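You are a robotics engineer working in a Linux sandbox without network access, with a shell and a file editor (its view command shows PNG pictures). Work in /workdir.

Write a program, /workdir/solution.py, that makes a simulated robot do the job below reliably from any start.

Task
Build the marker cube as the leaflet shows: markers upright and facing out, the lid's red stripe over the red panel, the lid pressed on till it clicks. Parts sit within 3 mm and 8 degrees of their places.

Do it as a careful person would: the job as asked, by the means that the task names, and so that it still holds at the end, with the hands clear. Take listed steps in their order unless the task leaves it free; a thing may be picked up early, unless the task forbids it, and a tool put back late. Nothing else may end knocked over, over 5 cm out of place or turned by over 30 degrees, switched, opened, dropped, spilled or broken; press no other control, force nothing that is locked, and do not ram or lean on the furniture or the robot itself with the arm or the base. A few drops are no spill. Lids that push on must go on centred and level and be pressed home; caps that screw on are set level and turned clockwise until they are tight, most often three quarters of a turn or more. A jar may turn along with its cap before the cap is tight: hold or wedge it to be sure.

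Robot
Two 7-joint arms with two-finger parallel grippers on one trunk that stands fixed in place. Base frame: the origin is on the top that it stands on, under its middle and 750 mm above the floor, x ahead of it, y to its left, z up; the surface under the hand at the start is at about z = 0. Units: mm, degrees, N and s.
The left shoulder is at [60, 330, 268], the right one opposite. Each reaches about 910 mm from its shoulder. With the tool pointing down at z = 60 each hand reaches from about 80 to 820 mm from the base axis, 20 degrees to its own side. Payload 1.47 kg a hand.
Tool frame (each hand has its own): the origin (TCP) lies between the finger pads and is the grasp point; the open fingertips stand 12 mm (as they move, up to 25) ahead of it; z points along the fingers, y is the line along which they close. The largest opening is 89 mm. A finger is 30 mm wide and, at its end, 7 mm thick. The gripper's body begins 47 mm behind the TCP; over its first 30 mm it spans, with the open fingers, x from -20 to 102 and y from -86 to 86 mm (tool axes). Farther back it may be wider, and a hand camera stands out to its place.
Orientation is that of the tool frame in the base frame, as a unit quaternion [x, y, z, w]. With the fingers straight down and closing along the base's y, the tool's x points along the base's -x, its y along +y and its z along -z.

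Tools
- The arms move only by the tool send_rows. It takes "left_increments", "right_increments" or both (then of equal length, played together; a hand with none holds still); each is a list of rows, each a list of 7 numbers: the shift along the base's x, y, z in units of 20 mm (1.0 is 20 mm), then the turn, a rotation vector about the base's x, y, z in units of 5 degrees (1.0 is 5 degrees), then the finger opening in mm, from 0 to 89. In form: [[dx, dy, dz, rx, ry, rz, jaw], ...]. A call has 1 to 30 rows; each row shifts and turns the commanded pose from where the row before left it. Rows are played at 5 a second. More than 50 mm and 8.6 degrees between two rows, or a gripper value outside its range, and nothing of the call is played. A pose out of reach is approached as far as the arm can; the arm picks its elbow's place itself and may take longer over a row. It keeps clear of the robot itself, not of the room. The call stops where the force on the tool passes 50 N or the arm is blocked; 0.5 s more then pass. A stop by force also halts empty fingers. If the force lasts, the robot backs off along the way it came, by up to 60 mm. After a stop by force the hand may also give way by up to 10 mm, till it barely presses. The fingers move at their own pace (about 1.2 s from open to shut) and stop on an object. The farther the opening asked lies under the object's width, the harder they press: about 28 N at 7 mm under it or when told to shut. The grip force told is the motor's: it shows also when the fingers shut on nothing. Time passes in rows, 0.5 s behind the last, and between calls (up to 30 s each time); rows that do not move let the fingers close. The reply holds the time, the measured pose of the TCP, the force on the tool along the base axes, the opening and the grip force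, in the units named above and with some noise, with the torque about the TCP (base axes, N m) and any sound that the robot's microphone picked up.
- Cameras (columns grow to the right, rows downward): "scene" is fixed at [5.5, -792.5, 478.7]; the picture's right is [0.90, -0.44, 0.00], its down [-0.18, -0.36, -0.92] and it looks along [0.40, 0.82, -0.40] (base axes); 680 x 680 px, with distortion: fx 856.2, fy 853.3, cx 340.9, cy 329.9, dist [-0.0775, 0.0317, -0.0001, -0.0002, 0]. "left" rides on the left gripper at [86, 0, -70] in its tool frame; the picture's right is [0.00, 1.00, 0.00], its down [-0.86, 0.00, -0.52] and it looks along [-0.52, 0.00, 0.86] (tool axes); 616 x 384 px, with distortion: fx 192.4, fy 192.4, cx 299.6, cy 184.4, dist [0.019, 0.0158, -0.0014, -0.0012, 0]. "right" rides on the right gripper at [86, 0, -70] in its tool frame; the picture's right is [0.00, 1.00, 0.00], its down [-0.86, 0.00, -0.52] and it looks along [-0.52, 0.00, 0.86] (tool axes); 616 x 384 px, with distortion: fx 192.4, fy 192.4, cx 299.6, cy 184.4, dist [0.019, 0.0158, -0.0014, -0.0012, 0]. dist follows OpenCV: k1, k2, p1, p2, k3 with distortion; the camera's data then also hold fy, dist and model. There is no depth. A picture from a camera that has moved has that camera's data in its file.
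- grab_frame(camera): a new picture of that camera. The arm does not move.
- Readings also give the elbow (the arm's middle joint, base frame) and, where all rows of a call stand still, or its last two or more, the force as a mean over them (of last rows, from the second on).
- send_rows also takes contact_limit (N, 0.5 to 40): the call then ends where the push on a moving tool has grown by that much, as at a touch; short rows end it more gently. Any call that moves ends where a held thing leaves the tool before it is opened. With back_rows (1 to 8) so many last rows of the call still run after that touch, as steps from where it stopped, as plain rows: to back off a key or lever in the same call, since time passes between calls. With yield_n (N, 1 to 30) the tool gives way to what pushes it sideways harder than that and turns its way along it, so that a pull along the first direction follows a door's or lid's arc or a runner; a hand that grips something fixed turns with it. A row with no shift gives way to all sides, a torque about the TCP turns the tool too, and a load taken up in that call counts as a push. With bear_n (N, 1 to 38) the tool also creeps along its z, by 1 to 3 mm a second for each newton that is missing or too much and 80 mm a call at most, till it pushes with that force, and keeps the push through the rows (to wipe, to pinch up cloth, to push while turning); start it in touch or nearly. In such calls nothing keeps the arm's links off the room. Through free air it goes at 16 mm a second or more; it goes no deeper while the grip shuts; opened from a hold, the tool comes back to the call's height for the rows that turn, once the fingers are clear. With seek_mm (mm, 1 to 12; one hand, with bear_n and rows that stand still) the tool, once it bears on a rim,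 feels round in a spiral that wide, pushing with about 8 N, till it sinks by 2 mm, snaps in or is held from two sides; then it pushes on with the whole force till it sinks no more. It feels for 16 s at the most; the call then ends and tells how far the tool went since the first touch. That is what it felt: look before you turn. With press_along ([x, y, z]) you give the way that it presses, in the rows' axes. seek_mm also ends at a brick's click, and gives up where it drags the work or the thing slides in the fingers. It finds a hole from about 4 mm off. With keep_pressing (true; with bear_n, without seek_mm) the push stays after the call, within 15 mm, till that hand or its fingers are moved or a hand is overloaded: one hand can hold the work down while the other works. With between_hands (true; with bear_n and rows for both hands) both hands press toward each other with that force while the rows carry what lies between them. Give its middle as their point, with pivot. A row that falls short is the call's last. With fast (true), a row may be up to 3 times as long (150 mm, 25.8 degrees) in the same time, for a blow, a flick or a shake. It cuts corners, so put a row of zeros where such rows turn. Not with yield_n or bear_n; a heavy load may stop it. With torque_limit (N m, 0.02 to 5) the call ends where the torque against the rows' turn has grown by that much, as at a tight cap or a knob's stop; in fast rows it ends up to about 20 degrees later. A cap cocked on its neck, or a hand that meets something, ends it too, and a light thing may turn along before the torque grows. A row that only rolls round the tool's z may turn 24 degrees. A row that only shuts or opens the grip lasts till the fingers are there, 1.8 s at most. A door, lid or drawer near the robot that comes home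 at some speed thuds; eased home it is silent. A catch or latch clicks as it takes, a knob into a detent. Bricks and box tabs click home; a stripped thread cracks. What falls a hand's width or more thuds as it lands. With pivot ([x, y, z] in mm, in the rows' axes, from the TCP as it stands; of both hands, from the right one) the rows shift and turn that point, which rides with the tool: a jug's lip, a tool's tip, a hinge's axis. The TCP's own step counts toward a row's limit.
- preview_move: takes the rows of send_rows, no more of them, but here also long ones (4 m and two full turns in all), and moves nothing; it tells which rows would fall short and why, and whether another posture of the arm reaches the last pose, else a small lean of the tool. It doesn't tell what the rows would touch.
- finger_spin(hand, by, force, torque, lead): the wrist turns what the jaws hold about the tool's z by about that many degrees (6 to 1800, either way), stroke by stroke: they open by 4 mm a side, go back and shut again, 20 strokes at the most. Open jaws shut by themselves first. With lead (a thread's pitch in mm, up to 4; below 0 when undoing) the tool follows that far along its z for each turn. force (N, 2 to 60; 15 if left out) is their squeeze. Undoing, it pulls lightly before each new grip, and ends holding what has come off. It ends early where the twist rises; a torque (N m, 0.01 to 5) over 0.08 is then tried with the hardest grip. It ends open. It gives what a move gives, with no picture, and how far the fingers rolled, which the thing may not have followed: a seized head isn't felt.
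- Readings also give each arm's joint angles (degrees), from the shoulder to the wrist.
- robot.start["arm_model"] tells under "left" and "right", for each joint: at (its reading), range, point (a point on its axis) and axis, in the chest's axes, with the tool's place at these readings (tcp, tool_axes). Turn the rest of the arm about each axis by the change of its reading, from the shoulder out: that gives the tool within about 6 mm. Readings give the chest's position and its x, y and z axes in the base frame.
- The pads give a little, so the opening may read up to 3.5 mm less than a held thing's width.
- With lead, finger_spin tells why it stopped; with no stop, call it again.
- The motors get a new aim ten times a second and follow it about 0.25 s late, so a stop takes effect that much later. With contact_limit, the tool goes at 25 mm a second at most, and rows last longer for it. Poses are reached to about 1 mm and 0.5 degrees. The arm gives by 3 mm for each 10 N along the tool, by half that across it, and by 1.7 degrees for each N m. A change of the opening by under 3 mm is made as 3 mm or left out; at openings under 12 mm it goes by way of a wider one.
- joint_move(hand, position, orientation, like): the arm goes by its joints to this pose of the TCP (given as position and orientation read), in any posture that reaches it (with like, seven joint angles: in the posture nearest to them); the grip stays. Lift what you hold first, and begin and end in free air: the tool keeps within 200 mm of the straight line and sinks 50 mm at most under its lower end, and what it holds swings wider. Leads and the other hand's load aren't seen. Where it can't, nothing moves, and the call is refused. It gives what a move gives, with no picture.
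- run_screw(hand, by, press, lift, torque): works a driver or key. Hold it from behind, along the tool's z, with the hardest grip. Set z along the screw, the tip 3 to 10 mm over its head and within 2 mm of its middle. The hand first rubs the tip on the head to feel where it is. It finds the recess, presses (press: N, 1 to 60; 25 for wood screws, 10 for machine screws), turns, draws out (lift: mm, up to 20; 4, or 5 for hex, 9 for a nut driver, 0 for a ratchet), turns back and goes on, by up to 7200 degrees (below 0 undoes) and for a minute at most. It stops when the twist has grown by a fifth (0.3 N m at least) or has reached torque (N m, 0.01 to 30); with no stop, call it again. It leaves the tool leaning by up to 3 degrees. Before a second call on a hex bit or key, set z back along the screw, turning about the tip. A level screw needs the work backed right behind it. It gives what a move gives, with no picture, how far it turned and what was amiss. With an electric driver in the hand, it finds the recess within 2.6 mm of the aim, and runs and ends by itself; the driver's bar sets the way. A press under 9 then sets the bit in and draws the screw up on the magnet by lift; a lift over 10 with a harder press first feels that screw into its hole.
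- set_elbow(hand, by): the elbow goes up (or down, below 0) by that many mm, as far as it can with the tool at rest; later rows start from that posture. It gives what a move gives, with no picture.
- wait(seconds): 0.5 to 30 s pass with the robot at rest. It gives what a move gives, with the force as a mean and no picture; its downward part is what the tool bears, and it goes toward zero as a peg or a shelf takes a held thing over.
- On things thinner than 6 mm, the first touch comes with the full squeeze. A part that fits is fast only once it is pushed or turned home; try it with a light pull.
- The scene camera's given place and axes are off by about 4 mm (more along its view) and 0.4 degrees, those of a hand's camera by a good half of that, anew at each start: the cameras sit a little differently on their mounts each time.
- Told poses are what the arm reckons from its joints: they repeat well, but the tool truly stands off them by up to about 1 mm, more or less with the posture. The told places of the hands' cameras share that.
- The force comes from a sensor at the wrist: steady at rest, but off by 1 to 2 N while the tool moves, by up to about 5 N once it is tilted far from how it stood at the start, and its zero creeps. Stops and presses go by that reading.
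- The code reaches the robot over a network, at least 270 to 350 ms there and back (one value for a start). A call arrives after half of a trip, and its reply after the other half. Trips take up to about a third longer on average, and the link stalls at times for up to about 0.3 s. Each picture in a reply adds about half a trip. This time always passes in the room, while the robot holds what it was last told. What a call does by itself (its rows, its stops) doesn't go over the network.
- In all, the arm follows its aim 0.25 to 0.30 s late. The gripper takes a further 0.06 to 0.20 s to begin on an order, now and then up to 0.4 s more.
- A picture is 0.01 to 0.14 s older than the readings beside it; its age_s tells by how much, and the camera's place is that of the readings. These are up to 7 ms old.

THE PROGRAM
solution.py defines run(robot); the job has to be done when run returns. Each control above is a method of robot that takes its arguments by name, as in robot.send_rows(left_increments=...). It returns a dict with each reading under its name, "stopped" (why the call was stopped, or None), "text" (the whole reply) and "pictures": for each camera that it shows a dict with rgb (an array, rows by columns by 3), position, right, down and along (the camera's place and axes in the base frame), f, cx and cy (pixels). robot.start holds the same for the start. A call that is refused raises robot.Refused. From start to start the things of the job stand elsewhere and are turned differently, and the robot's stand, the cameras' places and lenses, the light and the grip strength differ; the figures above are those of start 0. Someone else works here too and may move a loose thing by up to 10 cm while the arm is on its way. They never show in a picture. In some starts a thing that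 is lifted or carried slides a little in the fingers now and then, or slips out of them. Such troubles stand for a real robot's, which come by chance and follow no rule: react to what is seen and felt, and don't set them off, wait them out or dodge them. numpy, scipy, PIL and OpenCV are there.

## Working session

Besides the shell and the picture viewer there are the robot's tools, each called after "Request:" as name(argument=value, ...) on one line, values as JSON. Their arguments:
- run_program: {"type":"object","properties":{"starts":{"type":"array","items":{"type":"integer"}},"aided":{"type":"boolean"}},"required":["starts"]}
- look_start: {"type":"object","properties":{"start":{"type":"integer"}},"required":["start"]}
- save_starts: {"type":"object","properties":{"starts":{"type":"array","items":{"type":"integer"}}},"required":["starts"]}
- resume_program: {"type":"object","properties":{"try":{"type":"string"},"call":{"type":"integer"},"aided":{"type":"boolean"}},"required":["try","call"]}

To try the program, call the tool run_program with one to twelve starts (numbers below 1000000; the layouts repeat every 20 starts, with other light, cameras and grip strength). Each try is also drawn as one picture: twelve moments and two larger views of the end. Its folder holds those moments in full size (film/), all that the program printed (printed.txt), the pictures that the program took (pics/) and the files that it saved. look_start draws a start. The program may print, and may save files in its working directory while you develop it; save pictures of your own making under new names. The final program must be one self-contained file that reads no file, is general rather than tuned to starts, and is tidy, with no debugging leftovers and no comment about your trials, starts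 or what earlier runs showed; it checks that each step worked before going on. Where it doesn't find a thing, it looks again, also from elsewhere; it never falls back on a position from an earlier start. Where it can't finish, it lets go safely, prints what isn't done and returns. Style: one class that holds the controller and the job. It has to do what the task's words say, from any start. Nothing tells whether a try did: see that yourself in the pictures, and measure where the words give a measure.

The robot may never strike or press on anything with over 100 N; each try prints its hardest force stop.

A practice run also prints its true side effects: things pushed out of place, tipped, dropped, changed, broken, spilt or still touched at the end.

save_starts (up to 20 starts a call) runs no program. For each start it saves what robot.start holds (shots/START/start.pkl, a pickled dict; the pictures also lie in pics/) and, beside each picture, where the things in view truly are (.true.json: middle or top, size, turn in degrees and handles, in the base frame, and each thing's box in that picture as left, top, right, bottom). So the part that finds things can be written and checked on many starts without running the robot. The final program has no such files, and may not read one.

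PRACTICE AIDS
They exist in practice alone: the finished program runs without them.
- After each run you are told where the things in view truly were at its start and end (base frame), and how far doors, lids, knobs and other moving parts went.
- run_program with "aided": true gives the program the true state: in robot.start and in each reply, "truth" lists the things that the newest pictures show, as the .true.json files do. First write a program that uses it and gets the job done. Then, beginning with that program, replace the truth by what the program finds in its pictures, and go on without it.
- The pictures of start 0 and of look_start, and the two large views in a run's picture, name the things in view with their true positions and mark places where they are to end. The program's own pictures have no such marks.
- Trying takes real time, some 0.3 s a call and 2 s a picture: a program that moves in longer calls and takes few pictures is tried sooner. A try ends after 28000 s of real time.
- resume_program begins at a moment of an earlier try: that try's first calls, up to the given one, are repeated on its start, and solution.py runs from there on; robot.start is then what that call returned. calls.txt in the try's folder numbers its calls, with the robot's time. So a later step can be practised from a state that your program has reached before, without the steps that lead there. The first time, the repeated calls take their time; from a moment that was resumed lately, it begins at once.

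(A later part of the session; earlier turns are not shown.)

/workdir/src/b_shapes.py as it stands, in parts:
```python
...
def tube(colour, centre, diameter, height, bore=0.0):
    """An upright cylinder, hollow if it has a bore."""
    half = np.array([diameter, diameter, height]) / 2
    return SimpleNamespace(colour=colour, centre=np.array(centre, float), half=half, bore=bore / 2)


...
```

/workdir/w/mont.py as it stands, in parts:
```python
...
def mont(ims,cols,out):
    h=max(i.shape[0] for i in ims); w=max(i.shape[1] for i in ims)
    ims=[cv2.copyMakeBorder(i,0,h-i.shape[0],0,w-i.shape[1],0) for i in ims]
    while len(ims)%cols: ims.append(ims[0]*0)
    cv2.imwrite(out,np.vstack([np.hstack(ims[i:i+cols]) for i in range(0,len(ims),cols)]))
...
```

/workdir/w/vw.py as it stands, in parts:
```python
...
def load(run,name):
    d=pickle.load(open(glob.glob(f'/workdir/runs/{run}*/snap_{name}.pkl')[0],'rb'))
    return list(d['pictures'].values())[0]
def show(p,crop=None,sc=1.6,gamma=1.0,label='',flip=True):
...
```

```bash
cd /workdir; cat src/a_head.py src/b_shapes.py src/c_parts.py
```

```text
"""Builds the marker cube with two arms, guided by the hand cameras.

Units are mm, degrees and N. A pose is a 4 x 4 matrix in the robot's base frame.
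"""
from itertools import product
from types import SimpleNamespace

import cv2
import numpy as np
from scipy.spatial.transform import Rotation


# ---------------------------------------------------------------- poses

UP = np.array([0.0, 0.0, 1.0])


def shift(x=0.0, y=0.0, z=0.0):
    pose = np.eye(4)
    pose[:3, 3] = x, y, z
    return pose


def turn(x=0.0, y=0.0, z=0.0):
    """The pose that turns by a rotation vector."""
    pose = np.eye(4)
    pose[:3, :3] = Rotation.from_rotvec([x, y, z], degrees=True).as_matrix()
    return pose


def inverse(pose):
    result = np.eye(4)
    result[:3, :3] = pose[:3, :3].T
    result[:3, 3] = -pose[:3, 3] @ pose[:3, :3]
    return result


def apply(pose, points):
    return np.asarray(points, float) @ pose[:3, :3].T + pose[:3, 3]


def nudged(pose, step):
    """The pose shifted by step[:3] and turned about its origin by step[3:], in base axes."""
    result = turn(*step[3:]) @ pose
    result[:3, 3] = pose[:3, 3] + step[:3]
    return result


def step_between(start, end):
    """The step with which nudged() takes start to end."""
    rotation = Rotation.from_matrix(end[:3, :3] @ start[:3, :3].T)
    return np.r_[end[:3, 3] - start[:3, 3], rotation.as_rotvec(degrees=True)]


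def wrap(angle, period=360.0):
    return (angle + period / 2) % period - period / 2


def bearing(vector):
    return np.degrees(np.arctan2(vector[1], vector[0]))


def heading(angle):
    return np.array([np.cos(np.radians(angle)), np.sin(np.radians(angle)), 0.0])


def tilt(pose):
    return np.degrees(np.arccos(np.clip(pose[2, 2], -1, 1)))


def unit(vectors):
    return vectors / np.maximum(np.linalg.norm(vectors, axis=-1, keepdims=True), 1e-9)


def gap(a, b):
    """The level distance between two poses."""
    return np.linalg.norm(a[:2, 3] - b[:2, 3])


def tool_pose(position, yaw, pitch=0.0):
    """Fingers down, the camera looking toward yaw; a pitch swings the fingers that way too."""
    return shift(*position) @ turn(z=yaw) @ turn(y=180 - pitch)


def tool_yaw(pose):
    return bearing(pose[:, 1]) - 90


# ---------------------------------------------------------------- shapes of the parts

GROUND, RED, GREEN, BLUE, YELLOW, DARK, LIGHT, UNSURE = range(8)


def box(colour, centre, size):
    return SimpleNamespace(colour=colour, centre=np.array(centre, float), half=np.array(size) / 2, bore=None)


def tube(colour, centre, diameter, height, bore=0.0):
    """An upright cylinder, hollow if it has a bore."""
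    half = np.array([diameter, diameter, height]) / 2
    return SimpleNamespace(colour=colour, centre=np.array(centre, float), half=half, bore=bore / 2)


def spaced(half, spacing):
    count = max(1, round(2 * half / spacing))
    return ((np.arange(count) + 0.5) / count * 2 - 1) * half


def solid_edges(solid, spacing):
    """Points on a solid's edges, each followed by the edge's direction."""
    rows = []
    if solid.bore is None:
        for along in range(3):
            if solid.half[along] < 0.2:
                continue
            across = [axis for axis in range(3) if axis != along]
            for signs in product(*[(-1, 1) if solid.half[axis] > 0.2 else (0,) for axis in across]):
                for place in spaced(solid.half[along], spacing):
                    offset = np.eye(3)[along] * place
                    offset[across] = solid.half[across] * signs
                    rows.append([*(solid.centre + offset), *np.eye(3)[along]])
        return rows
    for radius, end in product({solid.half[0], solid.bore} - {0}, (-1, 1) if solid.half[2] > 0.2 else (0,)):
        for angle in spaced(180, min(30, np.degrees(spacing / radius))):
            rows.append([*(solid.centre + radius * heading(angle) + end * solid.half[2] * UP), *heading(angle + 90)])
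    return rows


def shape(solids, spacing=2.0):
    edges = np.array([row for solid in solids if solid.colour != UNSURE for row in solid_edges(solid, spacing)])
    low = np.min([solid.centre - solid.half for solid in solids], axis=0)
    high = np.max([solid.centre + solid.half for solid in solids], axis=0)
    return SimpleNamespace(solids=solids, edges=edges.reshape(-1, 6), spacing=spacing, low=low, high=high)


def marker(centre, across, up, side, rows):
    """A black square with white cells, printed on a face."""
    across, up = np.array(across, float), np.array(up, float)
    out, face, cell = np.cross(across, up), np.abs(across + up), side / 6
    solids = [box(DARK, centre, face * side + 0.02 * np.abs(out))]
    for row, column in product(range(4), repeat=2):
        if rows[row][column] == "1":
            middle = centre + cell * ((column - 1.5) * across + (1.5 - row) * up)
            solids.append(box(LIGHT, middle, face * cell + 0.04 * np.abs(out)))
    return solids


DECK = 12.0            # height of the base plate, on which weights and posts stand
SILL_TOP = 18.0        # height of the coloured sills, on which the panels stand
ROD_TOP = 102.0
ROD_PITCH = 46.0       # rods, sills and panels lie this far from the middle
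RING_PITCH = 18.5
POST_LENGTH = 80.0
PANEL_WIDTH, PANEL_HEIGHT = 82.0, 74.0
LID_PLATE, LID_HEIGHT, LID_KNOB = 9.0, 21.0, 48.0
BOARD = 8.0            # thickness of the kitting boards

SIDES = {RED: 0, BLUE: 90, GREEN: 180, YELLOW: 270}    # each side's turn from the red one, which faces -y
CORNERS = list(product((-1, 1), repeat=2))
RINGS = {(-1, -1): YELLOW, (-1, 1): YELLOW, (1, 1): DARK, (1, -1): UNSURE}
MARKERS = {RED: ("0111", "0000", "1111", "0011"), GREEN: ("0111", "0101", "0001", "1011"),
           BLUE: ("1001", "1100", "1010", "1110"), YELLOW: ("1101", "0011", "1100", "1001")}


def base_shape():
    solids = [box(LIGHT, (0, 0, DECK / 2), (110, 110, DECK))]
    for colour, side in SIDES.items():
        centre = ROD_PITCH * heading(side - 90) + UP * (DECK + SILL_TOP) / 2
        solids.append(box(colour, centre, (*((18, 73) if side % 180 else (73, 18)), SILL_TOP - DECK)))
    for (x, y), colour in RINGS.items():
        solids.append(tube(colour, (x * RING_PITCH, y * RING_PITCH, DECK + 3), 29.4, 6, 23.4))
        solids.append(tube(UNSURE, (x * ROD_PITCH, y * ROD_PITCH, (DECK + ROD_TOP) / 2), 5, ROD_TOP - DECK))
    return shape(solids)


def weight_shape(colour):
    return shape([tube(colour, (0, 0, 13), 22, 26), tube(colour, (0, 0, 33), 14, 14)], 1.5)


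def post_shape():
    solids = [box(DARK, (x * 5.9, y * 5.9, POST_LENGTH / 2), (6.2, 6.2, POST_LENGTH)) for x, y in CORNERS]
    return shape(solids + [box(DARK, (0, 0, POST_LENGTH / 2), (8.7, 8.7, POST_LENGTH))], 1.5)


def panel_shape(colour):
    """A panel stands on its origin; its marker faces -y."""
    middle = np.array([0, -2, PANEL_HEIGHT / 2])
    return shape([box(colour, (0, 0, PANEL_HEIGHT / 2), (PANEL_WIDTH, 4, PANEL_HEIGHT)),
                  box(LIGHT, middle, (46, 0.01, 46)),
                  *marker(middle, (1, 0, 0), UP, 36, MARKERS[colour])])


def lid_shape():
    """The lid lies on its origin; its stripe is toward -y."""
    solids = [box(LIGHT, (0, 0, LID_PLATE / 2), (110, 110, LID_PLATE)),
              box(LIGHT, (0, 0, LID_HEIGHT / 2), (LID_KNOB, LID_KNOB, LID_HEIGHT)),
              box(RED, (0, -44, LID_PLATE), (64, 16, 0.02)),
              *marker(UP * LID_HEIGHT, (1, 0, 0), (0, 1, 0), 38.4, ("1011", "0000", "0110", "1111"))]
    holes = [tube(DARK, (x * ROD_PITCH, y * ROD_PITCH, LID_PLATE), 6, 0.02) for x, y in CORNERS]
    return shape(solids + holes)
```

```bash
cd /workdir; cat src/d_rays.py src/e_see.py src/f_grip.py
```

```text
# ---------------------------------------------------------------- cameras and rays

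def project(view, points, camera=None):
    """The pixels at which a view sees points; those behind or far beside it go far outside."""
    local = apply(inverse(view.camera if camera is None else camera), points)
    depth = np.maximum(local[..., 2], 1e-3)
    x, y = np.clip(local[..., 0] / depth, -3, 3), np.clip(local[..., 1] / depth, -3, 3)
    k1, k2, p1, p2, k3 = view.dist
    r2 = x * x + y * y
    gain = 1 + r2 * (k1 + r2 * (k2 + r2 * k3))
    pixels = np.stack([x * gain + 2 * p1 * x * y + p2 * (r2 + 2 * x * x),
                       y * gain + 2 * p2 * x * y + p1 * (r2 + 2 * y * y)], -1) * view.focal + view.centre
    pixels[(local[..., 2] < 5) | (r2 > 5)] = -1000
    return pixels


def in_picture(view, pixels, margin):
    size = np.array(view.rgb.shape[1::-1])
    return np.all((pixels >= margin) & (pixels <= size - 1 - margin), axis=-1)


def sample(image, pixels):
    """The image's values at an array of pixels, interpolated; zero outside."""
    flat = pixels.reshape(-1, 2).astype(np.float32)
    padded = np.resize(flat, (len(flat) // 256 + 1, 256, 2))
    values = cv2.remap(image, padded, None, cv2.INTER_LINEAR)
    return values.reshape(-1, *image.shape[2:])[:len(flat)].reshape(pixels.shape[:-1] + image.shape[2:])


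def slab_span(origin, rays, low, high):
    first, second = (low - origin) / rays, (high - origin) / rays
    return np.minimum(first, second).max(-1), np.maximum(first, second).min(-1)


def circle_span(origin, rays, radius):
    a = rays[:, 0] ** 2 + rays[:, 1] ** 2
    b = rays[:, :2] @ origin[:2]
    square = b * b - a * (origin[:2] @ origin[:2] - radius ** 2)
    root = np.sqrt(np.maximum(square, 0))
    return np.where(square > 0, (-b - root) / a, np.inf), (-b + root) / a


def first_hit(solid, origin, rays):
    """How far each ray goes till it meets a solid."""
    origin = origin - solid.centre
    if solid.bore is None:
        near, far = slab_span(origin, rays, -solid.half, solid.half)
    else:
        near, far = slab_span(origin[2:], rays[:, 2:], -solid.half[2], solid.half[2])
        enter, leave = circle_span(origin, rays, solid.half[0])
        near, far = np.maximum(near, enter), np.minimum(far, leave)
        if solid.bore:
            enter, leave = circle_span(origin, rays, solid.bore)
            near = np.where((enter < near) & (near < leave), leave, near)
    return np.where((near < far) & (near > 0), near, np.inf)


def cast(bodies, origin, rays):
    """For each ray: the distance, the colour and the index of the body that it meets first."""
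    distance, colour, owner = np.full(len(rays), np.inf), np.full(len(rays), GROUND), np.full(len(rays), -1)
    for index, body in enumerate(bodies):
        start = apply(inverse(body.pose), origin)
        local = rays @ body.pose[:3, :3] + 1e-12
        near, far = slab_span(start, local, body.shape.low, body.shape.high)
        chosen = np.flatnonzero((near < far) & (far > 0))
        for solid in body.shape.solids if len(chosen) else ():
            hit = first_hit(solid, start, local[chosen])
            closer = hit < distance[chosen]
            won = chosen[closer]
            distance[won], colour[won], owner[won] = hit[closer], solid.colour, index
    return distance, colour, owner


def pixel_rays(view, pixels):
    matrix = np.array([[view.focal[0], 0, view.centre[0]], [0, view.focal[1], view.centre[1]], [0, 0, 1]])
    flat = cv2.undistortPoints(pixels.reshape(-1, 1, 2).astype(float), matrix, view.dist).reshape(-1, 2)
    return unit(np.c_[flat, np.ones(len(flat))]) @ view.camera[:3, :3].T


# ---------------------------------------------------------------- colours

def ramp(values, low, high):
    return np.clip((values - low) / (high - low), 0, 1)


def table_colour(view):
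    """The colour of the bare table, which is the brightest large thing below the camera."""
    rows, columns = np.mgrid[2:int(view.centre[1]) + 20:4, 2:view.rgb.shape[1]:4]
    rays = pixel_rays(view, np.stack([columns, rows], -1))
    colours = view.rgb[rows, columns].reshape(-1, 3)
    ground = view.camera[:3, 3] - rays * (view.camera[2, 3] / np.minimum(rays[:, 2], -1e-3))[:, None]
    below = (abs(ground[:, 0] - 300) < 220) & (abs(ground[:, 1]) < 700)
    plain = colours.min(1) > 0.65 * colours.max(1)
    colours = colours[below & plain] if (below & plain).sum() > 200 else colours
    brightness = colours.mean(1)
    return np.median(colours[brightness > 0.8 * np.percentile(brightness, 95)], axis=0)


def colour_maps(view):
    """For each pixel, how well it matches each colour, from 0 to 1."""
    red, green, blue = np.moveaxis(cv2.GaussianBlur(view.rgb, (0, 0), 0.6) / table_colour(view), -1, 0)
    top = np.maximum(np.maximum(red, green), blue)
    scale = top + 0.08
    maps = np.zeros(top.shape + (8,), np.float32)
    maps[..., RED] = ramp((red - np.maximum(green, blue)) / scale, 0.18, 0.42)
    maps[..., GREEN] = ramp((green - np.maximum(red, blue)) / scale, 0.05, 0.2)
    maps[..., BLUE] = ramp((blue - np.maximum(red, green)) / scale, 0.15, 0.31)
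    maps[..., YELLOW] = ramp((np.minimum(red, green) - blue) / scale, 0.1, 0.32)
    plain = 1 - maps.max(-1)
    maps[..., DARK] = plain * ramp(-top, -0.62, -0.15)
    maps[..., LIGHT] = plain * ramp(top, 0.35, 0.9)
    return maps


def colours_at(view, pixels):
    return np.concatenate([sample(half, pixels) for half in view.maps], axis=-1)


def make_view(picture, camera, gripper):
    view = SimpleNamespace(rgb=picture["rgb"].astype(np.float32), camera=camera, gripper=gripper,
                           focal=np.array([picture["f"], picture.get("fy", picture["f"])]),
                           centre=np.array([picture["cx"], picture["cy"]]),
                           dist=np.array(picture.get("dist", np.zeros(5)), float))
    maps = colour_maps(view)
    view.maps = [np.ascontiguousarray(maps[..., :4]), np.ascontiguousarray(maps[..., 4:])]
    return view


# ---------------------------------------------------------------- fitting shapes to pictures

def side_lines(body, origin):
    """Points on the lines where the sight from origin grazes the body's cylinders."""
    rows = [np.empty((0, 6))]
    for solid in body.shape.solids:
        offset = (apply(inverse(body.pose), origin) - solid.centre)[:2]
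        if solid.bore is None or solid.half[2] < 4 or np.linalg.norm(offset) <= solid.half[0]:
            continue
        spread = np.degrees(np.arccos(solid.half[0] / np.linalg.norm(offset)))
        for sign, height in product((-1, 1), spaced(solid.half[2], body.shape.spacing)):
            point = solid.centre + solid.half[0] * heading(bearing(offset) + sign * spread) + height * UP
            rows.append([[*point, *UP]])
    return np.vstack(rows)


def outline(view, body, others):
    """The body's edges that part two colours in this view."""
    origin = view.camera[:3, 3]
    edges = np.vstack([body.shape.edges, side_lines(body, origin)])
    edges = edges[in_picture(view, project(view, apply(body.pose, edges[:, :3])), 5)]
    points = apply(body.pose, edges[:, :3])
    rays, reach = unit(points - origin), np.linalg.norm(points - origin, axis=1)
    across = np.cross(rays, edges[:, 3:] @ body.pose[:3, :3].T)
    length, across = np.linalg.norm(across, axis=1), unit(across)
    offsets = np.array([-0.05, 0.05, -1.3, 1.3]) / view.focal[0]
    probes = unit(rays + offsets[:, None, None] * across).reshape(-1, 3)
    distance, colour, owner = (found.reshape(4, -1) for found in cast([body, view.gripper, *others], origin, probes))
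    keep = (((owner[:2] == 0) & (abs(distance[:2] - reach) < 1.5)).any(0) & (distance[:2].min(0) > reach - 1.5)
            & (colour[0] != colour[1]) & (colour[:2] == colour[2:]).all(0) & (colour != UNSURE).all(0)
            & (colour[0] + colour[1] != LIGHT + GROUND) & (length > 0.25))
    points, across = points[keep], across[keep]
    pixels = project(view, points)
    along = unit(project(view, points + 0.1 * edges[keep, 3:] @ body.pose[:3, :3].T) - pixels)
    normals = along[:, ::-1] * [1, -1]
    normals *= np.sign(np.sum(normals * (project(view, points + 0.1 * across) - pixels), axis=1))[:, None]
    return SimpleNamespace(view=view, local=edges[keep, :3], normals=normals, before=colour[0, keep],
                           after=colour[1, keep])


def match_edges(edges, pixels, reach):
    """Looks across each expected edge for its change of colour; sets target and weight."""
    steps = np.arange(-reach - 2, reach + 2.01, 0.5)
    each, along = np.arange(len(pixels)), edges.normals[:, ::-1] * [1, -1]
    line = pixels[:, None] + steps[:, None] * edges.normals[:, None]
    strips = line + np.array([-1, 0, 1])[:, None, None, None] * along[:, None]
    colours = colours_at(edges.view, strips).mean(0)
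    colours[..., LIGHT] *= 0.5
    level = colours[each, :, edges.after] - colours[each, :, edges.before]
    change = (level[:, 4:] - level[:, :-4])[:, 2:-2]
    best = np.argmax(change * (1 - 0.3 * (steps[4:-4] / reach) ** 2), axis=1)
    strength, best = change[each, best], best + 4
    rgb = sample(edges.view.rgb, strips).mean(0)
    profile = np.einsum("nsc,nc->ns", rgb, rgb[each, best + 3] - rgb[each, best - 3])
    slope = np.zeros_like(profile)
    slope[:, 1:-1] = profile[:, 2:] - profile[:, :-2]
    best += np.argmax(slope[each[:, None], best[:, None] + np.arange(-2, 3)], axis=1) - 2
    left, middle, right = (slope[each, best + step] for step in (-1, 0, 1))
    peak = np.clip((right - left) / (2 * np.maximum(2 * middle - left - right, 1e-6)), -1, 1)
    edges.target = pixels + (steps[best] + 0.5 * peak)[:, None] * edges.normals
    edges.weight = ramp(strength, 0.08, 0.3) * in_picture(edges.view, edges.target, 3)


def edge_errors(edges, pose, camera=None):
    pixels = project(edges.view, apply(pose, edges.local), camera)
    return np.sum((pixels - edges.target) * edges.normals, axis=1)


def robust_solve(errors, weights, values, spreads, tolerance):
    """Gauss-Newton with outliers cut off; spreads say how far each value may be from zero."""
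    free = np.flatnonzero(spreads)
    for _ in range(4):
        current = errors(values)
        slopes = np.stack([(errors(values + 0.01 * np.eye(len(values))[k]) - current) / 0.01 for k in free], 1)
        trust = weights / (1 + (current / tolerance) ** 2) ** 2
        prior = 1 / spreads[free] ** 2
        values = values.copy()
        values[free] -= np.linalg.solve(slopes.T * trust @ slopes + np.diag(prior),
                                        slopes.T * trust @ current + prior * values[free])
    return values


def fit(body, views, others, spreads, reaches=(5, 3, 2, 1.5), frame=None):
    """Moves a body till its outline lies on the pictures' edges.

    spreads say how freely it may shift along and turn about the axes of frame.
    Returns the moved body, with the share of its outline that was found as its score.
    """
    frame = shift(*body.pose[:3, 3]) if frame is None else frame
    values, spreads = np.zeros(6), np.array(spreads, float)

    def pose_at(step):
        return frame @ nudged(np.eye(4), step) @ inverse(frame) @ body.pose

    def errors(step):
        return np.concatenate([edge_errors(edges, pose_at(step)) for edges in found])

    moved = SimpleNamespace(**vars(body))
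    moved.score, moved.seen = 0.0, 0
    for reach in reaches:
        found = [edges for edges in (outline(view, moved, others) for view in views) if len(edges.local)]
        moved.seen = sum(len(edges.local) for edges in found)
        if moved.seen < 10:
            moved.score = 0.0
            break
        for edges in found:
            match_edges(edges, project(edges.view, apply(moved.pose, edges.local)), reach)
        weights = np.concatenate([edges.weight for edges in found])
        values = robust_solve(errors, weights, values, spreads, 0.6 * reach)
        moved.pose = pose_at(values)
        moved.score = float(np.mean((weights > 0.2) & (abs(errors(values)) < 1)))
    return moved


# ---------------------------------------------------------------- the gripper

def finger_reach(opening):
    """How far the fingertips stand ahead of the TCP; the fingers swing on links 55 mm long."""
    return np.sqrt(55 ** 2 - (opening / 2 - 8.2) ** 2) - 30


def gripper_body(pose, opening):
    """The parts of the gripper that hide things from its camera, a little oversize."""
    tip, inner = finger_reach(opening), opening / 2 - 1
    solids = [box(UNSURE, (0, 0, -90), (76, 110, 86))]
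    for side in (-1, 1):
        solids += [box(UNSURE, (0, side * (inner + 5), tip - 24), (34, 10, 52)),
                   box(UNSURE, (0, side * (inner + 8), tip - 39), (34, 16, 40)),
                   box(UNSURE, (0, side * (inner + 17), tip - 55), (38, 30, 40))]
    return SimpleNamespace(shape=shape(solids), pose=pose)
```

```bash
cd /workdir; cat w/core.py w/vw.py w/mont.py w/exlib.py w/e4.py w/truth.py
```

```text
import glob
for _f in sorted(glob.glob('/workdir/src/[a-h]_*.py')): exec(compile(open(_f).read(),_f,'exec'))
from vw import load, show, mont
from truth import things
def cam_of(p):
    T=np.eye(4); T[:3,:3]=Rotation.from_matrix(np.array([p['right'],p['down'],p['along']]).T).as_matrix(); T[:3,3]=p['position']; return T
def rawview(p): return SimpleNamespace(rgb=p['rgb'].astype(np.float32),camera=cam_of(p),focal=np.array([p['f'],p['fy']]),centre=np.array([p['cx'],p['cy']]),dist=np.array(p['dist']))
_T={}
def truth_bodies(s):
    out=[]
    T=list(things(s%20))
    if s%20==0: T.append(dict(name='steel weight',centre=[157,207,28],yaw=0,tilt=0))
    if s%20==3: T.append(dict(name='blue marker panel',centre=[210,-208,45],yaw=-90,tilt=0))
    for t in T:
        n=t['name']
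        if 'yaw' not in t: continue
        P=shift(*t['centre'])@turn(z=t['yaw'])
        if n not in _T:
            if n=='cube base': _T[n]=base_shape()
            elif 'weight' in n: _T[n]=weight_shape(YELLOW if 'brass' in n else DARK)
            elif 'post' in n: _T[n]=post_shape()
            elif 'panel' in n: _T[n]=panel_shape(dict(red=RED,green=GREEN,blue=BLUE,yellow=YELLOW)[n.split()[0]])
            elif n=='cube lid': _T[n]=lid_shape()
            else: continue
        sh=_T[n]
        if t['tilt']==90: P=P@turn(x=90)
        out.append(SimpleNamespace(name=n,shape=sh,pose=P@shift(z=-sh.high[2]/2),tilt=t['tilt']))
    return out
import pickle
def mount_of(start,h):
    T=np.eye(4); T[:3,:3]=Rotation.from_quat(start[h+'_orientation']).as_matrix(); T[:3,3]=start[h+'_position']
    return inverse(T)@cam_of(start['pictures'][h])
def mkview(p,mount,opening=89,corr=np.eye(4)):
    c=cam_of(p); v=make_view(p,c@corr,gripper_body(c@inverse(mount),opening)); v.told=c; return v
def overlay(v,bodies,others=(),sc=3,pad=25,grip=False,label='',gamma=0.7,crop=None):
    im=(255*(v.rgb[:,:,::-1]/255.)**gamma).astype(np.uint8)
    if grip:
        yy,xx=np.mgrid[:384,:616]; d,c,o=cast([v.gripper],v.camera[:3,3],pixel_rays(v,np.stack([xx,yy],-1)))
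        im[(o==0).reshape(384,616),2]=150
    im=cv2.resize(im,None,fx=sc,fy=sc,interpolation=cv2.INTER_CUBIC); allp=[]
    for b in bodies:
        e=outline(v,b,[o for o in list(bodies)+list(others) if o is not b])
        if not len(e.local): continue
        px=project(v,apply(b.pose,e.local)); match_edges(e,px,1.5); er=edge_errors(e,b.pose); allp.append(px)
        for p,w,r in zip(px,e.weight,er): cv2.circle(im,tuple(((p+.5)*sc-.5).round().astype(int).tolist()),1,(0,255,0) if w>.2 and abs(r)<1 else (255,0,255),-1)
    if crop is not None: lo,hi=np.array(crop[:2]),np.array(crop[2:])
    elif allp and not grip: a=np.vstack(allp); lo=np.maximum(a.min(0)-pad,0); hi=a.max(0)+pad
    else: lo,hi=np.array([0,0]),np.array([616,384])
    im=im[int(lo[1]*sc):int(hi[1]*sc),int(lo[0]*sc):int(hi[0]*sc)][::-1,::-1].copy()
    cv2.putText(im,label,(3,14),0,0.5,(0,255,255),1); return im
np.set_printoptions(precision=2,suppress=True,linewidth=200)
import pickle,cv2,numpy as np,glob,sys
from mont import mont
def load(run,name):
    d=pickle.load(open(glob.glob(f'/workdir/runs/{run}*/snap_{name}.pkl')[0],'rb'))
    return list(d['pictures'].values())[0]
def show(p,crop=None,sc=1.6,gamma=1.0,label='',flip=True):
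    im=p['rgb'][:,:,::-1]
    if gamma!=1: im=(255*(im/255.)**gamma).astype(np.uint8)
    if flip: im=im[::-1,::-1]
    if crop: im=im[crop[1]:crop[3],crop[0]:crop[2]]
    im=cv2.resize(im,None,fx=sc,fy=sc,interpolation=cv2.INTER_CUBIC)
    cv2.putText(im,label,(5,18),0,0.6,(0,255,255),1)
    return im
import sys,cv2,numpy as np
def mont(ims,cols,out):
    h=max(i.shape[0] for i in ims); w=max(i.shape[1] for i in ims)
    ims=[cv2.copyMakeBorder(i,0,h-i.shape[0],0,w-i.shape[1],0) for i in ims]
    while len(ims)%cols: ims.append(ims[0]*0)
    cv2.imwrite(out,np.vstack([np.hstack(ims[i:i+cols]) for i in range(0,len(ims),cols)]))
if __name__=='__main__':
    out,cols,sc=sys.argv[1],int(sys.argv[2]),float(sys.argv[3])
    ims=[]
    for f in sys.argv[4:]:
        im=cv2.imread(f)
        if 'scene' not in f and 'film' not in f: im=im[::-1,::-1]
        im=cv2.resize(im,None,fx=sc,fy=sc,interpolation=cv2.INTER_CUBIC)
        cv2.putText(im,f.split('/')[-1][:-4],(5,18),0,0.6,(0,255,255),1)
        ims.append(im)
    mont(ims,cols,out)
import numpy as np, cv2, pickle, time
from scipy.spatial.transform import Rotation as Rot
DOWN = Rot.from_quat([0,1,0,0])
def ori(yaw=0, pitch=0, roll=0):
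    # pitch>0: fingers point toward tool's -x side (forward at yaw 0)
    return Rot.from_euler('z',yaw,degrees=True)*Rot.from_euler('y',-pitch,degrees=True)*Rot.from_euler('x',roll,degrees=True)*DOWN
class X:
    def __init__(s,robot):
        s.r=robot; s.last=robot.start; s.jaw={h:89 if robot.start[h+'_opening']>85 else robot.start[h+'_opening'] for h in ('left','right')}; s.n=0
    def pose(s,h):
        return np.array(s.last[h+'_position']),Rot.from_quat(s.last[h+'_orientation'])
    def go(s,h,p=None,R=None,jaw=None,step=35,**kw):
        p0,R0=s.pose(h)
        p=p0 if p is None else np.array(p,float); R=R0 if R is None else R
        if jaw is not None: s.jaw[h]=jaw
        d=p-p0; w=(R*R0.inv()).as_rotvec(degrees=True)
        n=int(max(1,np.ceil(np.linalg.norm(d)/step),np.ceil(np.linalg.norm(w)/8)))
        rows=[[*(d/n/20),*(w/n/5),s.jaw[h]]]*n
        rows=[list(map(float,r)) for r in rows]
        while rows:
            t=time.time()
            s.last=s.r.send_rows(**{h+'_increments':rows[:30]},**kw); rows=rows[30:]
            p1,R1=s.pose(h)
            print(h,s.last["time"],p.round(1),"got",p1,"ae %.1f"%np.degrees((R*R1.inv()).magnitude()),"F",s.last[h+"_ft_force"],"o",s.last[h+"_opening"],s.last[h+"_grasp_force"],s.last["stopped"] or "","J",np.round(s.last[h+"_joint angles"]).astype(int))
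            if s.last['stopped']: break
        return s.last
    def snap(s,cam,name=None):
        t=time.time()
        r=s.r.grab_frame(camera=cam); s.n+=1
        pickle.dump(r,open(f'snap_{name or s.n}.pkl','wb'))
        print('snap',name or s.n)
        return r
def run(robot):
    import sys; sys.stdout=open('log.txt','w')
    x=X(robot)
    x.go('right',[330,-50,220],ori(-60))
    out=[]; cmd=np.zeros(6)
    def st(d,tag,n=1,**kw):
        nonlocal cmd
        d=np.array(d,float)
        r=robot.send_rows(right_increments=[[*map(float,d[:3]/20),*map(float,d[3:]/5),89]]*n,**kw); cmd=cmd+d*n
        out.append((tag,cmd.copy(),np.array(r['right_position']),(Rot.from_quat(r['right_orientation'])*ori(-60).inv()).as_rotvec(degrees=True),r['time']))
    for i in range(25): st([.2,0,0,0,0,0],'x+')
    for i in range(25): st([-.2,0,0,0,0,0],'x-')
    for i in range(12): st([0,0,-2,0,0,0],'z')
    for i in range(12): st([0,0,2,0,0,0],'zc',contact_limit=5)
    for i in range(6): st([0,0,-2,0,0,0],'zy',yield_n=3)
    for i in range(6): st([0.3,0,0,0,0,0],'xy',yield_n=3)
    for i in range(6): st([0,0,10,0,0,0],'up'); st([0,0,-10,0,0,0],'dn')
    for i in range(12): st([0,0,0,0,0,.15],'rz')
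    pickle.dump(out,open('fine.pkl','wb')); sys.stdout.flush()
import json,glob
def things(s):
    out=[]
    for c in ('scene','left','right'):
        for t in json.load(open(f'/workdir/shots/{s}/pics/000_{c}.true.json'))['things']:
            if not any(o['name']==t['name'] and o['centre']==t['centre'] for o in out): out.append(t)
    return out
if __name__=='__main__':
  for s in range(20):
    print('--',s)
    T=things(s)
    def f(t): return '(%d,%d,%d y%d%s)'%(*t['centre'],t.get('yaw',999),' T%d'%t['tilt'] if t.get('tilt') else '')
    names=[]
    for t in T:
        if t['name'] not in names: names.append(t['name'])
    print('; '.join(n.replace(' marker panel','')+' '+''.join(f(t) for t in T if t['name']==n) for n in names))
```

```bash
cd /workdir; python w/truth.py | cut -c1-700 | head -24; cat shots/0/pics/000_left.true.json | head -c 1500; cat w/dims.py | head -80
```

```text
-- 0
cube base (295,31,51 y144); brass weight (371,292,28 y-125)(340,448,11 y172 T90); corner post (329,386,48 y-98)(321,330,48 y-98)(313,275,48 y-98)(305,220,48 y-98); red (320,-308,45 y-90); blue (210,-308,45 y-90); green (375,-308,45 y-90); yellow (265,-308,45 y-90); cube lid (258,-161,19 y-1); leaflet (525,50,133 y-90); kitting board (290,-240,11 y-90)(257,311,10 y-98); small white box (481,451,34 y-90)
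-- 1
cube base (283,-71,51 y93); brass weight (354,236,28 y-71)(319,295,28 y-126); steel weight (226,175,28 y-67); corner post (400,374,48 y-90)(400,318,48 y-90)(400,262,48 y-90)(400,206,48 y-90); red (370,-358,45 y-90); blue (260,-358,45 y-90); green (425,-358,45 y-90); yellow (315,-358,45 y-90); cube lid (308,-215,19 y-19); leaflet (575,0,133 y-90); kitting board (340,-290,11 y-90)(340,290,10 y-90)
-- 2
cube base (364,-50,51 y86); brass weight (437,236,28 y65)(327,284,28 y-31); steel weight (207,122,28 y-75); corner post (376,311,48 y-87)(379,255,48 y-87)(381,199,48 y-87)(384,143,48 y-87); red (370,-408,45 y-90); blue (260,-408,45 y-90); green (425,-408,45 y-90); yellow (315,-408,45 y-90); cube lid (333,-223,19 y83); leaflet (575,-50,133 y-90); kitting board (340,-340,11 y-90)(320,224,10 y-87)
-- 3
cube base (320,174,51 y-82); brass weight (373,306,20 y-104)(325,586,11 y-176 T90); steel weight (214,394,28 y132); corner post (350,524,48 y-90)(350,468,48 y-90)(350,412,48 y-90)(350,356,48 y-90); red (320,-208,45 y-90); green (375,-208,45 y-90); yellow (265,-208,45 y-90); cube lid (301,-5,17 y-117 T5); leaflet (525,150,133 y-90); small white box (481,551,34 y-90); mailer box lid (740,53,75 y999); kitting board (290,440,10 y-90)
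-- 4
cube base (375,35,51 y14); brass weight (363,352,28 y-11)(464,473,20 y40); steel weight (198,227,11 y-92 T90); corner post (400,424,48 y-90)(400,368,48 y-90)(400,312,48 y-90)(400,256,48 y-90); red (370,-308,45 y-90); blue (260,-308,45 y-90); green (425,-308,45 y-90); yellow (315,-308,45 y-90); cube lid (363,-138,19 y40); leaflet (575,50,133 y-90); kitting board (340,-240,11 y-90)(340,340,10 y-90)
-- 5
cube base (344,57,51 y-55); brass weight (336,234,28 y142)(341,431,28 y-99); steel weight (172,239,20 y103); corner post (400,424,48 y-90)(400,368,48 y-90)(400,312,48 y-90)(400,256,48 y-90); red (371,-316,45 y-88); blue (262,-320,45 y-88); green (426,-314,45 y-88); yellow (316,-318,45 y-88); cube lid (392,-114,17 y96 T7); leaflet (575,50,133 y-90); kitting board (339,-249,11 y-88)(340,340,10 y-90)
-- 6
cube base (318,156,51 y124); brass weight (254,310,28 y68)(246,444,28 y-108); steel weight (162,296,28 y-102); corner post (345,480,48 y-93)(342,424,48 y-93)(339,368,48 y-93)(336,312,48 y-93); red (320,-258,45 y-90); blue (210,-258,45 y-90); green (375,-258,45 y-90); yellow (265,-258,45 y-90); cube lid (317,-74,19 y-40); leaflet (525,100,133 y-90); small white box (481,501,34 y-90); kitting board (281,399,10 y-93)
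-- 7
cube base (313,78,51 y-20); brass weight (377,296,28 y15)(251,252,28 y-12); steel weight (197,239,28 y-151); corner post (349,403,48 y-99)(339,348,48 y-99)(330,293,48 y-99)(321,237,48 y-99); red (320,-308,45 y-90); blue (210,-308,45 y-90); green (375,-308,45 y-90); yellow (265,-308,45 y-90); cube lid (295,-156,19 y-134); leaflet (525,50,133 y-90); kitting board (276,330,10 y-99); small white box (481,451,34 y-90)
-- 8
cube base (331,71,51 y-25); brass weight (363,312,28 y-3)(297,482,11 y179 T90); steel weight (268,330,28 y-56); corner post (400,424,48 y-90)(400,368,48 y-90)(400,312,48 y-90)(400,256,48 y-90); red (370,-308,45 y-90); blue (260,-308,45 y-90); green (425,-308,45 y-90); yellow (315,-308,45 y-90); cube lid (316,-175,19 y104); kitting board (340,340,10 y-90)(340,-240,11 y-90); leaflet (575,50,133 y-90)
-- 9
cube base (313,-95,51 y179); brass weight (438,266,28 y-48)(377,393,11 y-2 T90); steel weight (181,137,11 y-90 T90); corner post (400,324,48 y-90)(400,268,48 y-90)(400,212,48 y-90)(400,156,48 y-90); red (370,-408,45 y-90); blue (260,-408,45 y-90); green (425,-408,45 y-90); yellow (315,-408,45 y-90); cube lid (298,-277,19 y41); leaflet (575,-50,133 y-90); kitting board (340,-340,11 y-90)(340,240,10 y-90)
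-- 10
cube base (363,27,51 y-83); brass weight (437,275,28 y14)(343,474,20 y106); steel weight (265,206,20 y25); corner post (400,424,48 y-90)(400,368,48 y-90)(400,312,48 y-90)(400,256,48 y-90); red (370,-308,45 y-90); blue (260,-308,45 y-90); green (425,-308,45 y-90); yellow (315,-308,45 y-90); cube lid (391,-118,18 y-177 T8); leaflet (575,50,133 y-90); kitting board (340,-240,11 y-90)(340,340,10 y-90)
-- 11
cube base (335,-38,51 y92); brass weight (285,412,28 y127)(443,299,28 y18); steel weight (267,287,28 y-108); corner post (392,391,48 y-90)(393,335,48 y-90)(393,279,48 y-90)(393,223,48 y-90); red (370,-358,45 y-90); blue (260,-358,45 y-90); green (425,-358,45 y-90); yellow (315,-358,45 y-90); cube lid (311,-199,19 y100); leaflet (575,0,133 y-90); kitting board (340,-290,11 y-90)(333,307,10 y-90)
{"time_s": 0.0, "things": [{"name": "cube base", "centre": [295.0, 31.0, 51.0], "size": [110.0, 110.0, 102.0], "yaw": 144.0, "tilt": 0, "foot_top_z": [0.0, 102.0], "box": [76, -54, 234, 100]}, {"name": "brass weight", "centre": [371.0, 292.0, 28.0], "size": [22.0, 22.0, 40.0], "yaw": -125.0, "tilt": 0, "foot_top_z": [8.0, 48.0], "box": [335, 91, 350, 107]}, {"name": "brass weight", "centre": [340.0, 448.0, 11.0], "size": [22.0, 22.0, 40.0], "yaw": 172.0, "tilt": 90, "foot_top_z": [-4.0, 26.0], "box": [419, 67, 450, 85]}, {"name": "corner post", "centre": [329.0, 386.0, 48.0], "size": [18.0, 18.0, 80.0], "yaw": -98.0, "tilt": 0, "foot_top_z": [8.0, 88.0], "box": [392, 61, 435, 80]}, {"name": "corner post", "centre": [321.0, 330.0, 48.0], "size": [18.0, 18.0, 80.0], "yaw": -98.0, "tilt": 0, "foot_top_z": [8.0, 88.0], "box": [361, 55, 394, 74]}, {"name": "corner post", "centre": [313.0, 275.0, 48.0], "size": [18.0, 18.0, 80.0], "yaw": -98.0, "tilt": 0, "foot_top_z": [8.0, 88.0],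 "box": [329, 48, 353, 67]}, {"name": "corner post", "centre": [305.0, 220.0, 48.0], "size": [18.0, 18.0, 80.0], "yaw": -98.0, "tilt": 0, "foot_top_z": [8.0, 88.0], "box": [295, 41, 310, 62]}, {"name": "red marker panel", "centre": [320.0, -308.0, 45.0], "size": [82.0, 4.0, 74.0], "yaw": -90.0, "tilt": 0, "foot_top_z": [8.0, 82.0], "box": [-126, 34, -24, 51]}, {"name": "blue marker panel", "centre": [210.0, -308.0, 45.0], "size": [82.0, 4.0, 74.0], "yaw": -90.0, "tilt": 0, "foot_top_z": [8.0, 82.0]}, {"nafrom core import *
import os,sys
from scipy.optimize import least_squares
st=pickle.load(open('/workdir/shots/0/start.pkl','rb')); M={h:mount_of(st,h) for h in ('left','right')}
B=truth_bodies(0)
D0=dict(deck=14,sill=18,sl=73.5,sw=18,sp=46,rp=18.5,ro=29.4,ri=23.4,rh=4,lp=9,ls=-44,lsw=64,lsh=16,lm=38.4,lh=6,lhp=46,pw=46,pm=36,pz=37,pwid=82,wb=26,wk=14,wd=22,pc=5.9,pb=6.2)
def shapes(D):
    g=SimpleNamespace(**D); S={}
    so=[box(LIGHT,(0,0,g.deck/2),(110,110,g.deck))]
    for colour,side in SIDES.items(): so.append(box(colour,g.sp*heading(side-90)+UP*(g.deck+g.sill)/2,(*((g.sw,g.sl) if side%180 else (g.sl,g.sw)),g.sill-g.deck)))
    for (x,y),c in RINGS.items():
        so.append(tube(c,(x*g.rp,y*g.rp,g.deck+g.rh/2),g.ro,g.rh,g.ri)); so.append(tube(UNSURE,(x*46,y*46,57),5,90))
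    S['cube base']=so
    S['cube lid']=[box(LIGHT,(0,0,g.lp/2),(110,110,g.lp)),box(LIGHT,(0,0,10.5),(48,48,21)),box(RED,(0,g.ls,g.lp),(g.lsw,g.lsh,.02)),*marker(UP*21,(1,0,0),(0,1,0),g.lm,("1011","0000","0110","1111"))]+[tube(DARK,(x*g.lhp,y*g.lhp,g.lp),g.lh,.02) for x,y in CORNERS]
    for n,c in dict(red=RED,green=GREEN,blue=BLUE,yellow=YELLOW).items():
        m=np.array([0,-2,g.pz]); S[n+' marker panel']=[box(c,(0,0,37),(g.pwid,4,74)),box(LIGHT,m,(g.pw,.01,g.pw)),*marker(m,(1,0,0),UP,g.pm,MARKERS[c]),box(UNSURE,(0,0,7),(62,18,14))]
    for n,c in (('brass',YELLOW),('steel',DARK)): S[n+' weight']=[tube(c,(0,0,g.wb/2),g.wd,g.wb),tube(c,(0,0,20+g.wb/2),g.wk,40-g.wb)]
    S['corner post']=[box(DARK,(x*g.pc,y*g.pc,40),(g.pb,g.pb,80)) for x,y in CORNERS]+[box(DARK,(0,0,40),(8.7,8.7,80))]
    return S
def attach(solids,P):
    # solid index and normalised coords of each point
    idx=np.full(len(P),-1); U=np.zeros((len(P),3)); inner=np.zeros(len(P),bool)
    for i,s in enumerate(solids):
        d=P-s.centre
        if s.bore is None:
            on=(np.all(abs(d)<=s.half+1e-6,1))&((abs(abs(d)-s.half)<1e-6).sum(1)+(s.half<.2).sum()>=2); u=d/s.half; inn=np.zeros(len(P),bool)
        else:
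            r=np.hypot(d[:,0],d[:,1]); inn=abs(r-s.bore)<1e-6; on=((abs(r-s.half[0])<1e-6)|inn)&(abs(d[:,2])<=s.half[2]+1e-6); u=np.c_[d[:,:2]/np.maximum(r,1e-9)[:,None],d[:,2]/s.half[2]]
        idx[on]=i; U[on]=u[on]; inner[on]=inn[on]
    assert (idx>=0).all()
    return idx,U,inner
def place(solids,att):
    idx,U,inner=att; C=np.array([s.centre for s in solids])[idx]; H=np.array([s.half for s in solids])[idx].copy(); bo=np.array([s.bore or 0 for s in solids])[idx]
    H[inner,0]=bo[inner]; H[inner,1]=bo[inner]; return C+U*H
V=[]
for f in sorted(glob.glob('/workdir/runs/003*/snap_*'))+[f'/workdir/runs/002_start0/snap_{i}.pkl' for i in range(7,15)]+glob.glob('/workdir/runs/004_start0/snap_*'):
    if 'jaw' in f or 'lying1' in f or 'bl_-126' in f or 'bl_-171' in f: continue
    d=pickle.load(open(f,'rb'))['pictures']; h=list(d)[0]
    if h!=sys.argv[1]: continue
    v=mkview(d[h],M[h]); v.name=f.split('/')[-2][:3]+f.split('snap_')[1][:-4]; V.append(v)
keys=list(D0); nb=len(B); nv=len(V)
x=np.zeros(6+3*nb+len(keys)+6*nv); x[:3]=0
sig=np.r_[[4]*3,[.5]*3,[1,1,1]*nb,[2]*len(keys),([.3]*3+[.06]*3)*nv]
def unpack(x):
    D={k:D0[k]+x[6+3*nb+i] for i,k in enumerate(keys)}
    poses=[nudged(b.pose,np.r_[x[6+3*i:8+3*i],0,0,0,x[8+3*i]]) for i,b in enumerate(B)]
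    o=6+3*nb+len(keys)
    return D,poses,[nudged(v.told@nudged(np.eye(4),x[:6]),x[o+6*j:o+6*j+6]) for j,v in enumerate(V)]
for it,reach in enumerate((5,3,2,1.5,1.5)):
    D,poses,cams=unpack(x); S=shapes(D); SH={k:shape(s,3) for k,s in S.items()}
    bodies=[SimpleNamespace(name=b.name,shape=SH[b.name],pose=p) for b,p in zip(B,poses)]; T=[]
    for j,v in enumerate(V):
        v.camera=cams[j]
        for i,b in enumerate(bodies):
            if np.linalg.norm(b.pose[:3,3]-v.camera[:3,3])>300: continue
            e=outline(v,b,[o for o in bodies if o is not b])
            if len(e.local)<10: continue
            match_edges(e,project(v,apply(b.pose,e.local)),reach); e.att=attach(S[b.name],e.local); T.append((j,i,e))
    def errs(x,only=None):
        D,poses,cams=unpack(x); S=shapes(D); out=[]
        for j,i,e in T:
            e.local=place(S[B[i].name],e.att); out.append(edge_errors(e,poses[i],cams[j]))
        return np.concatenate(out)
    W=np.concatenate([e.weight for _,_,e in T]); vi=np.concatenate([np.full(len(e.local),j) for j,_,e in T])
    r=errs(x); o=6+3*nb+len(keys); J=np.zeros((len(r),len(x)))
    for k in range(o): d=np.zeros(len(x)); d[k]=.01; J[:,k]=(errs(x+d)-r)/.01
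    for k in range(6):
        d=np.zeros(len(x)); d[o+k::6]=.01; J[np.arange(len(r)),o+6*vi+k]=(errs(x+d)-r)/.01
    dx=np.zeros(len(x))
    for _ in range(6):
        rr=r+J@dx; w=W/(1+(rr/(.5*reach))**2)**2; dx=-np.linalg.solve(J.T*w@J+np.diag(1/sig**2),J.T*w@r+x/sig**2)
    x=x+dx; print('rms',np.sqrt(np.average((r+J@dx)**2,weights=w)),len(r))
print('cam',x[:6]); D,poses,cams=unpack(x); print({k:round(v,2) for k,v in D.items()})
print([ (b.name[:8],x[6+3*i:9+3*i].round(1).tolist()) for i,b in enumerate(B)])
for j,v in enumerate(V): print(v.name,x[o+6*j:o+6*j+6],end='; ')
```

View /workdir/start0/pics/000_scene.png

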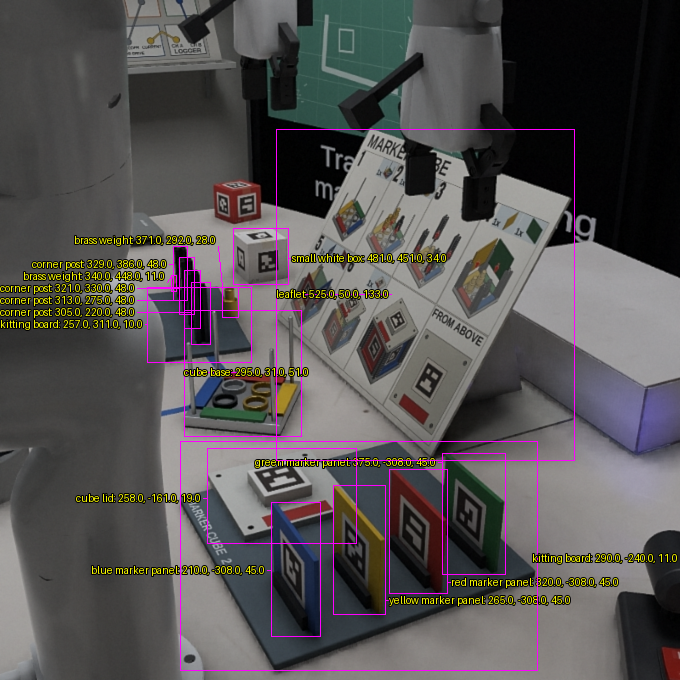

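```bash
cd /workdir; python - <<'E'
import re
s=open('src/c_parts.py').read()
s=s.replace("DECK = 12.0 ","DECK = 14.5 ").replace("SILL_TOP = 18.0","SILL_TOP = 18.5").replace("RING_PITCH = 18.5","RING_PITCH = 18.0")
s=s.replace("9.0, 21.0, 48.0","8.0, 21.0, 48.0").replace("29.4, 6, 23.4","28.7, 6, 22.9").replace("38.4","37.4").replace("LID_PLATE), 6, 0.02","LID_PLATE), 5.5, 0.02")
s=s.replace("tube(colour, (0, 0, 13), 22, 26), tube(colour, (0, 0, 33), 14, 14)","tube(colour, (0, 0, 12.5), 22, 25), tube(colour, (0, 0, 32.5), 14, 15)").replace("(46, 0.01, 46)","(46.4, 0.01, 46.4)")
open('src/c_parts.py','w').write(s)
E
cd w; python - <<'E'
from core import *
ims=[]
for s in (0,9):
  for n in ('L0','L1','L2'):
    p=load(f'004_start{s}',n); ims.append(show(p,sc=1.05,gamma=0.6,label=f'{s} {n}'))
mont(ims,3,'/tmp/a.png')
E
```

```text
(no output)
```

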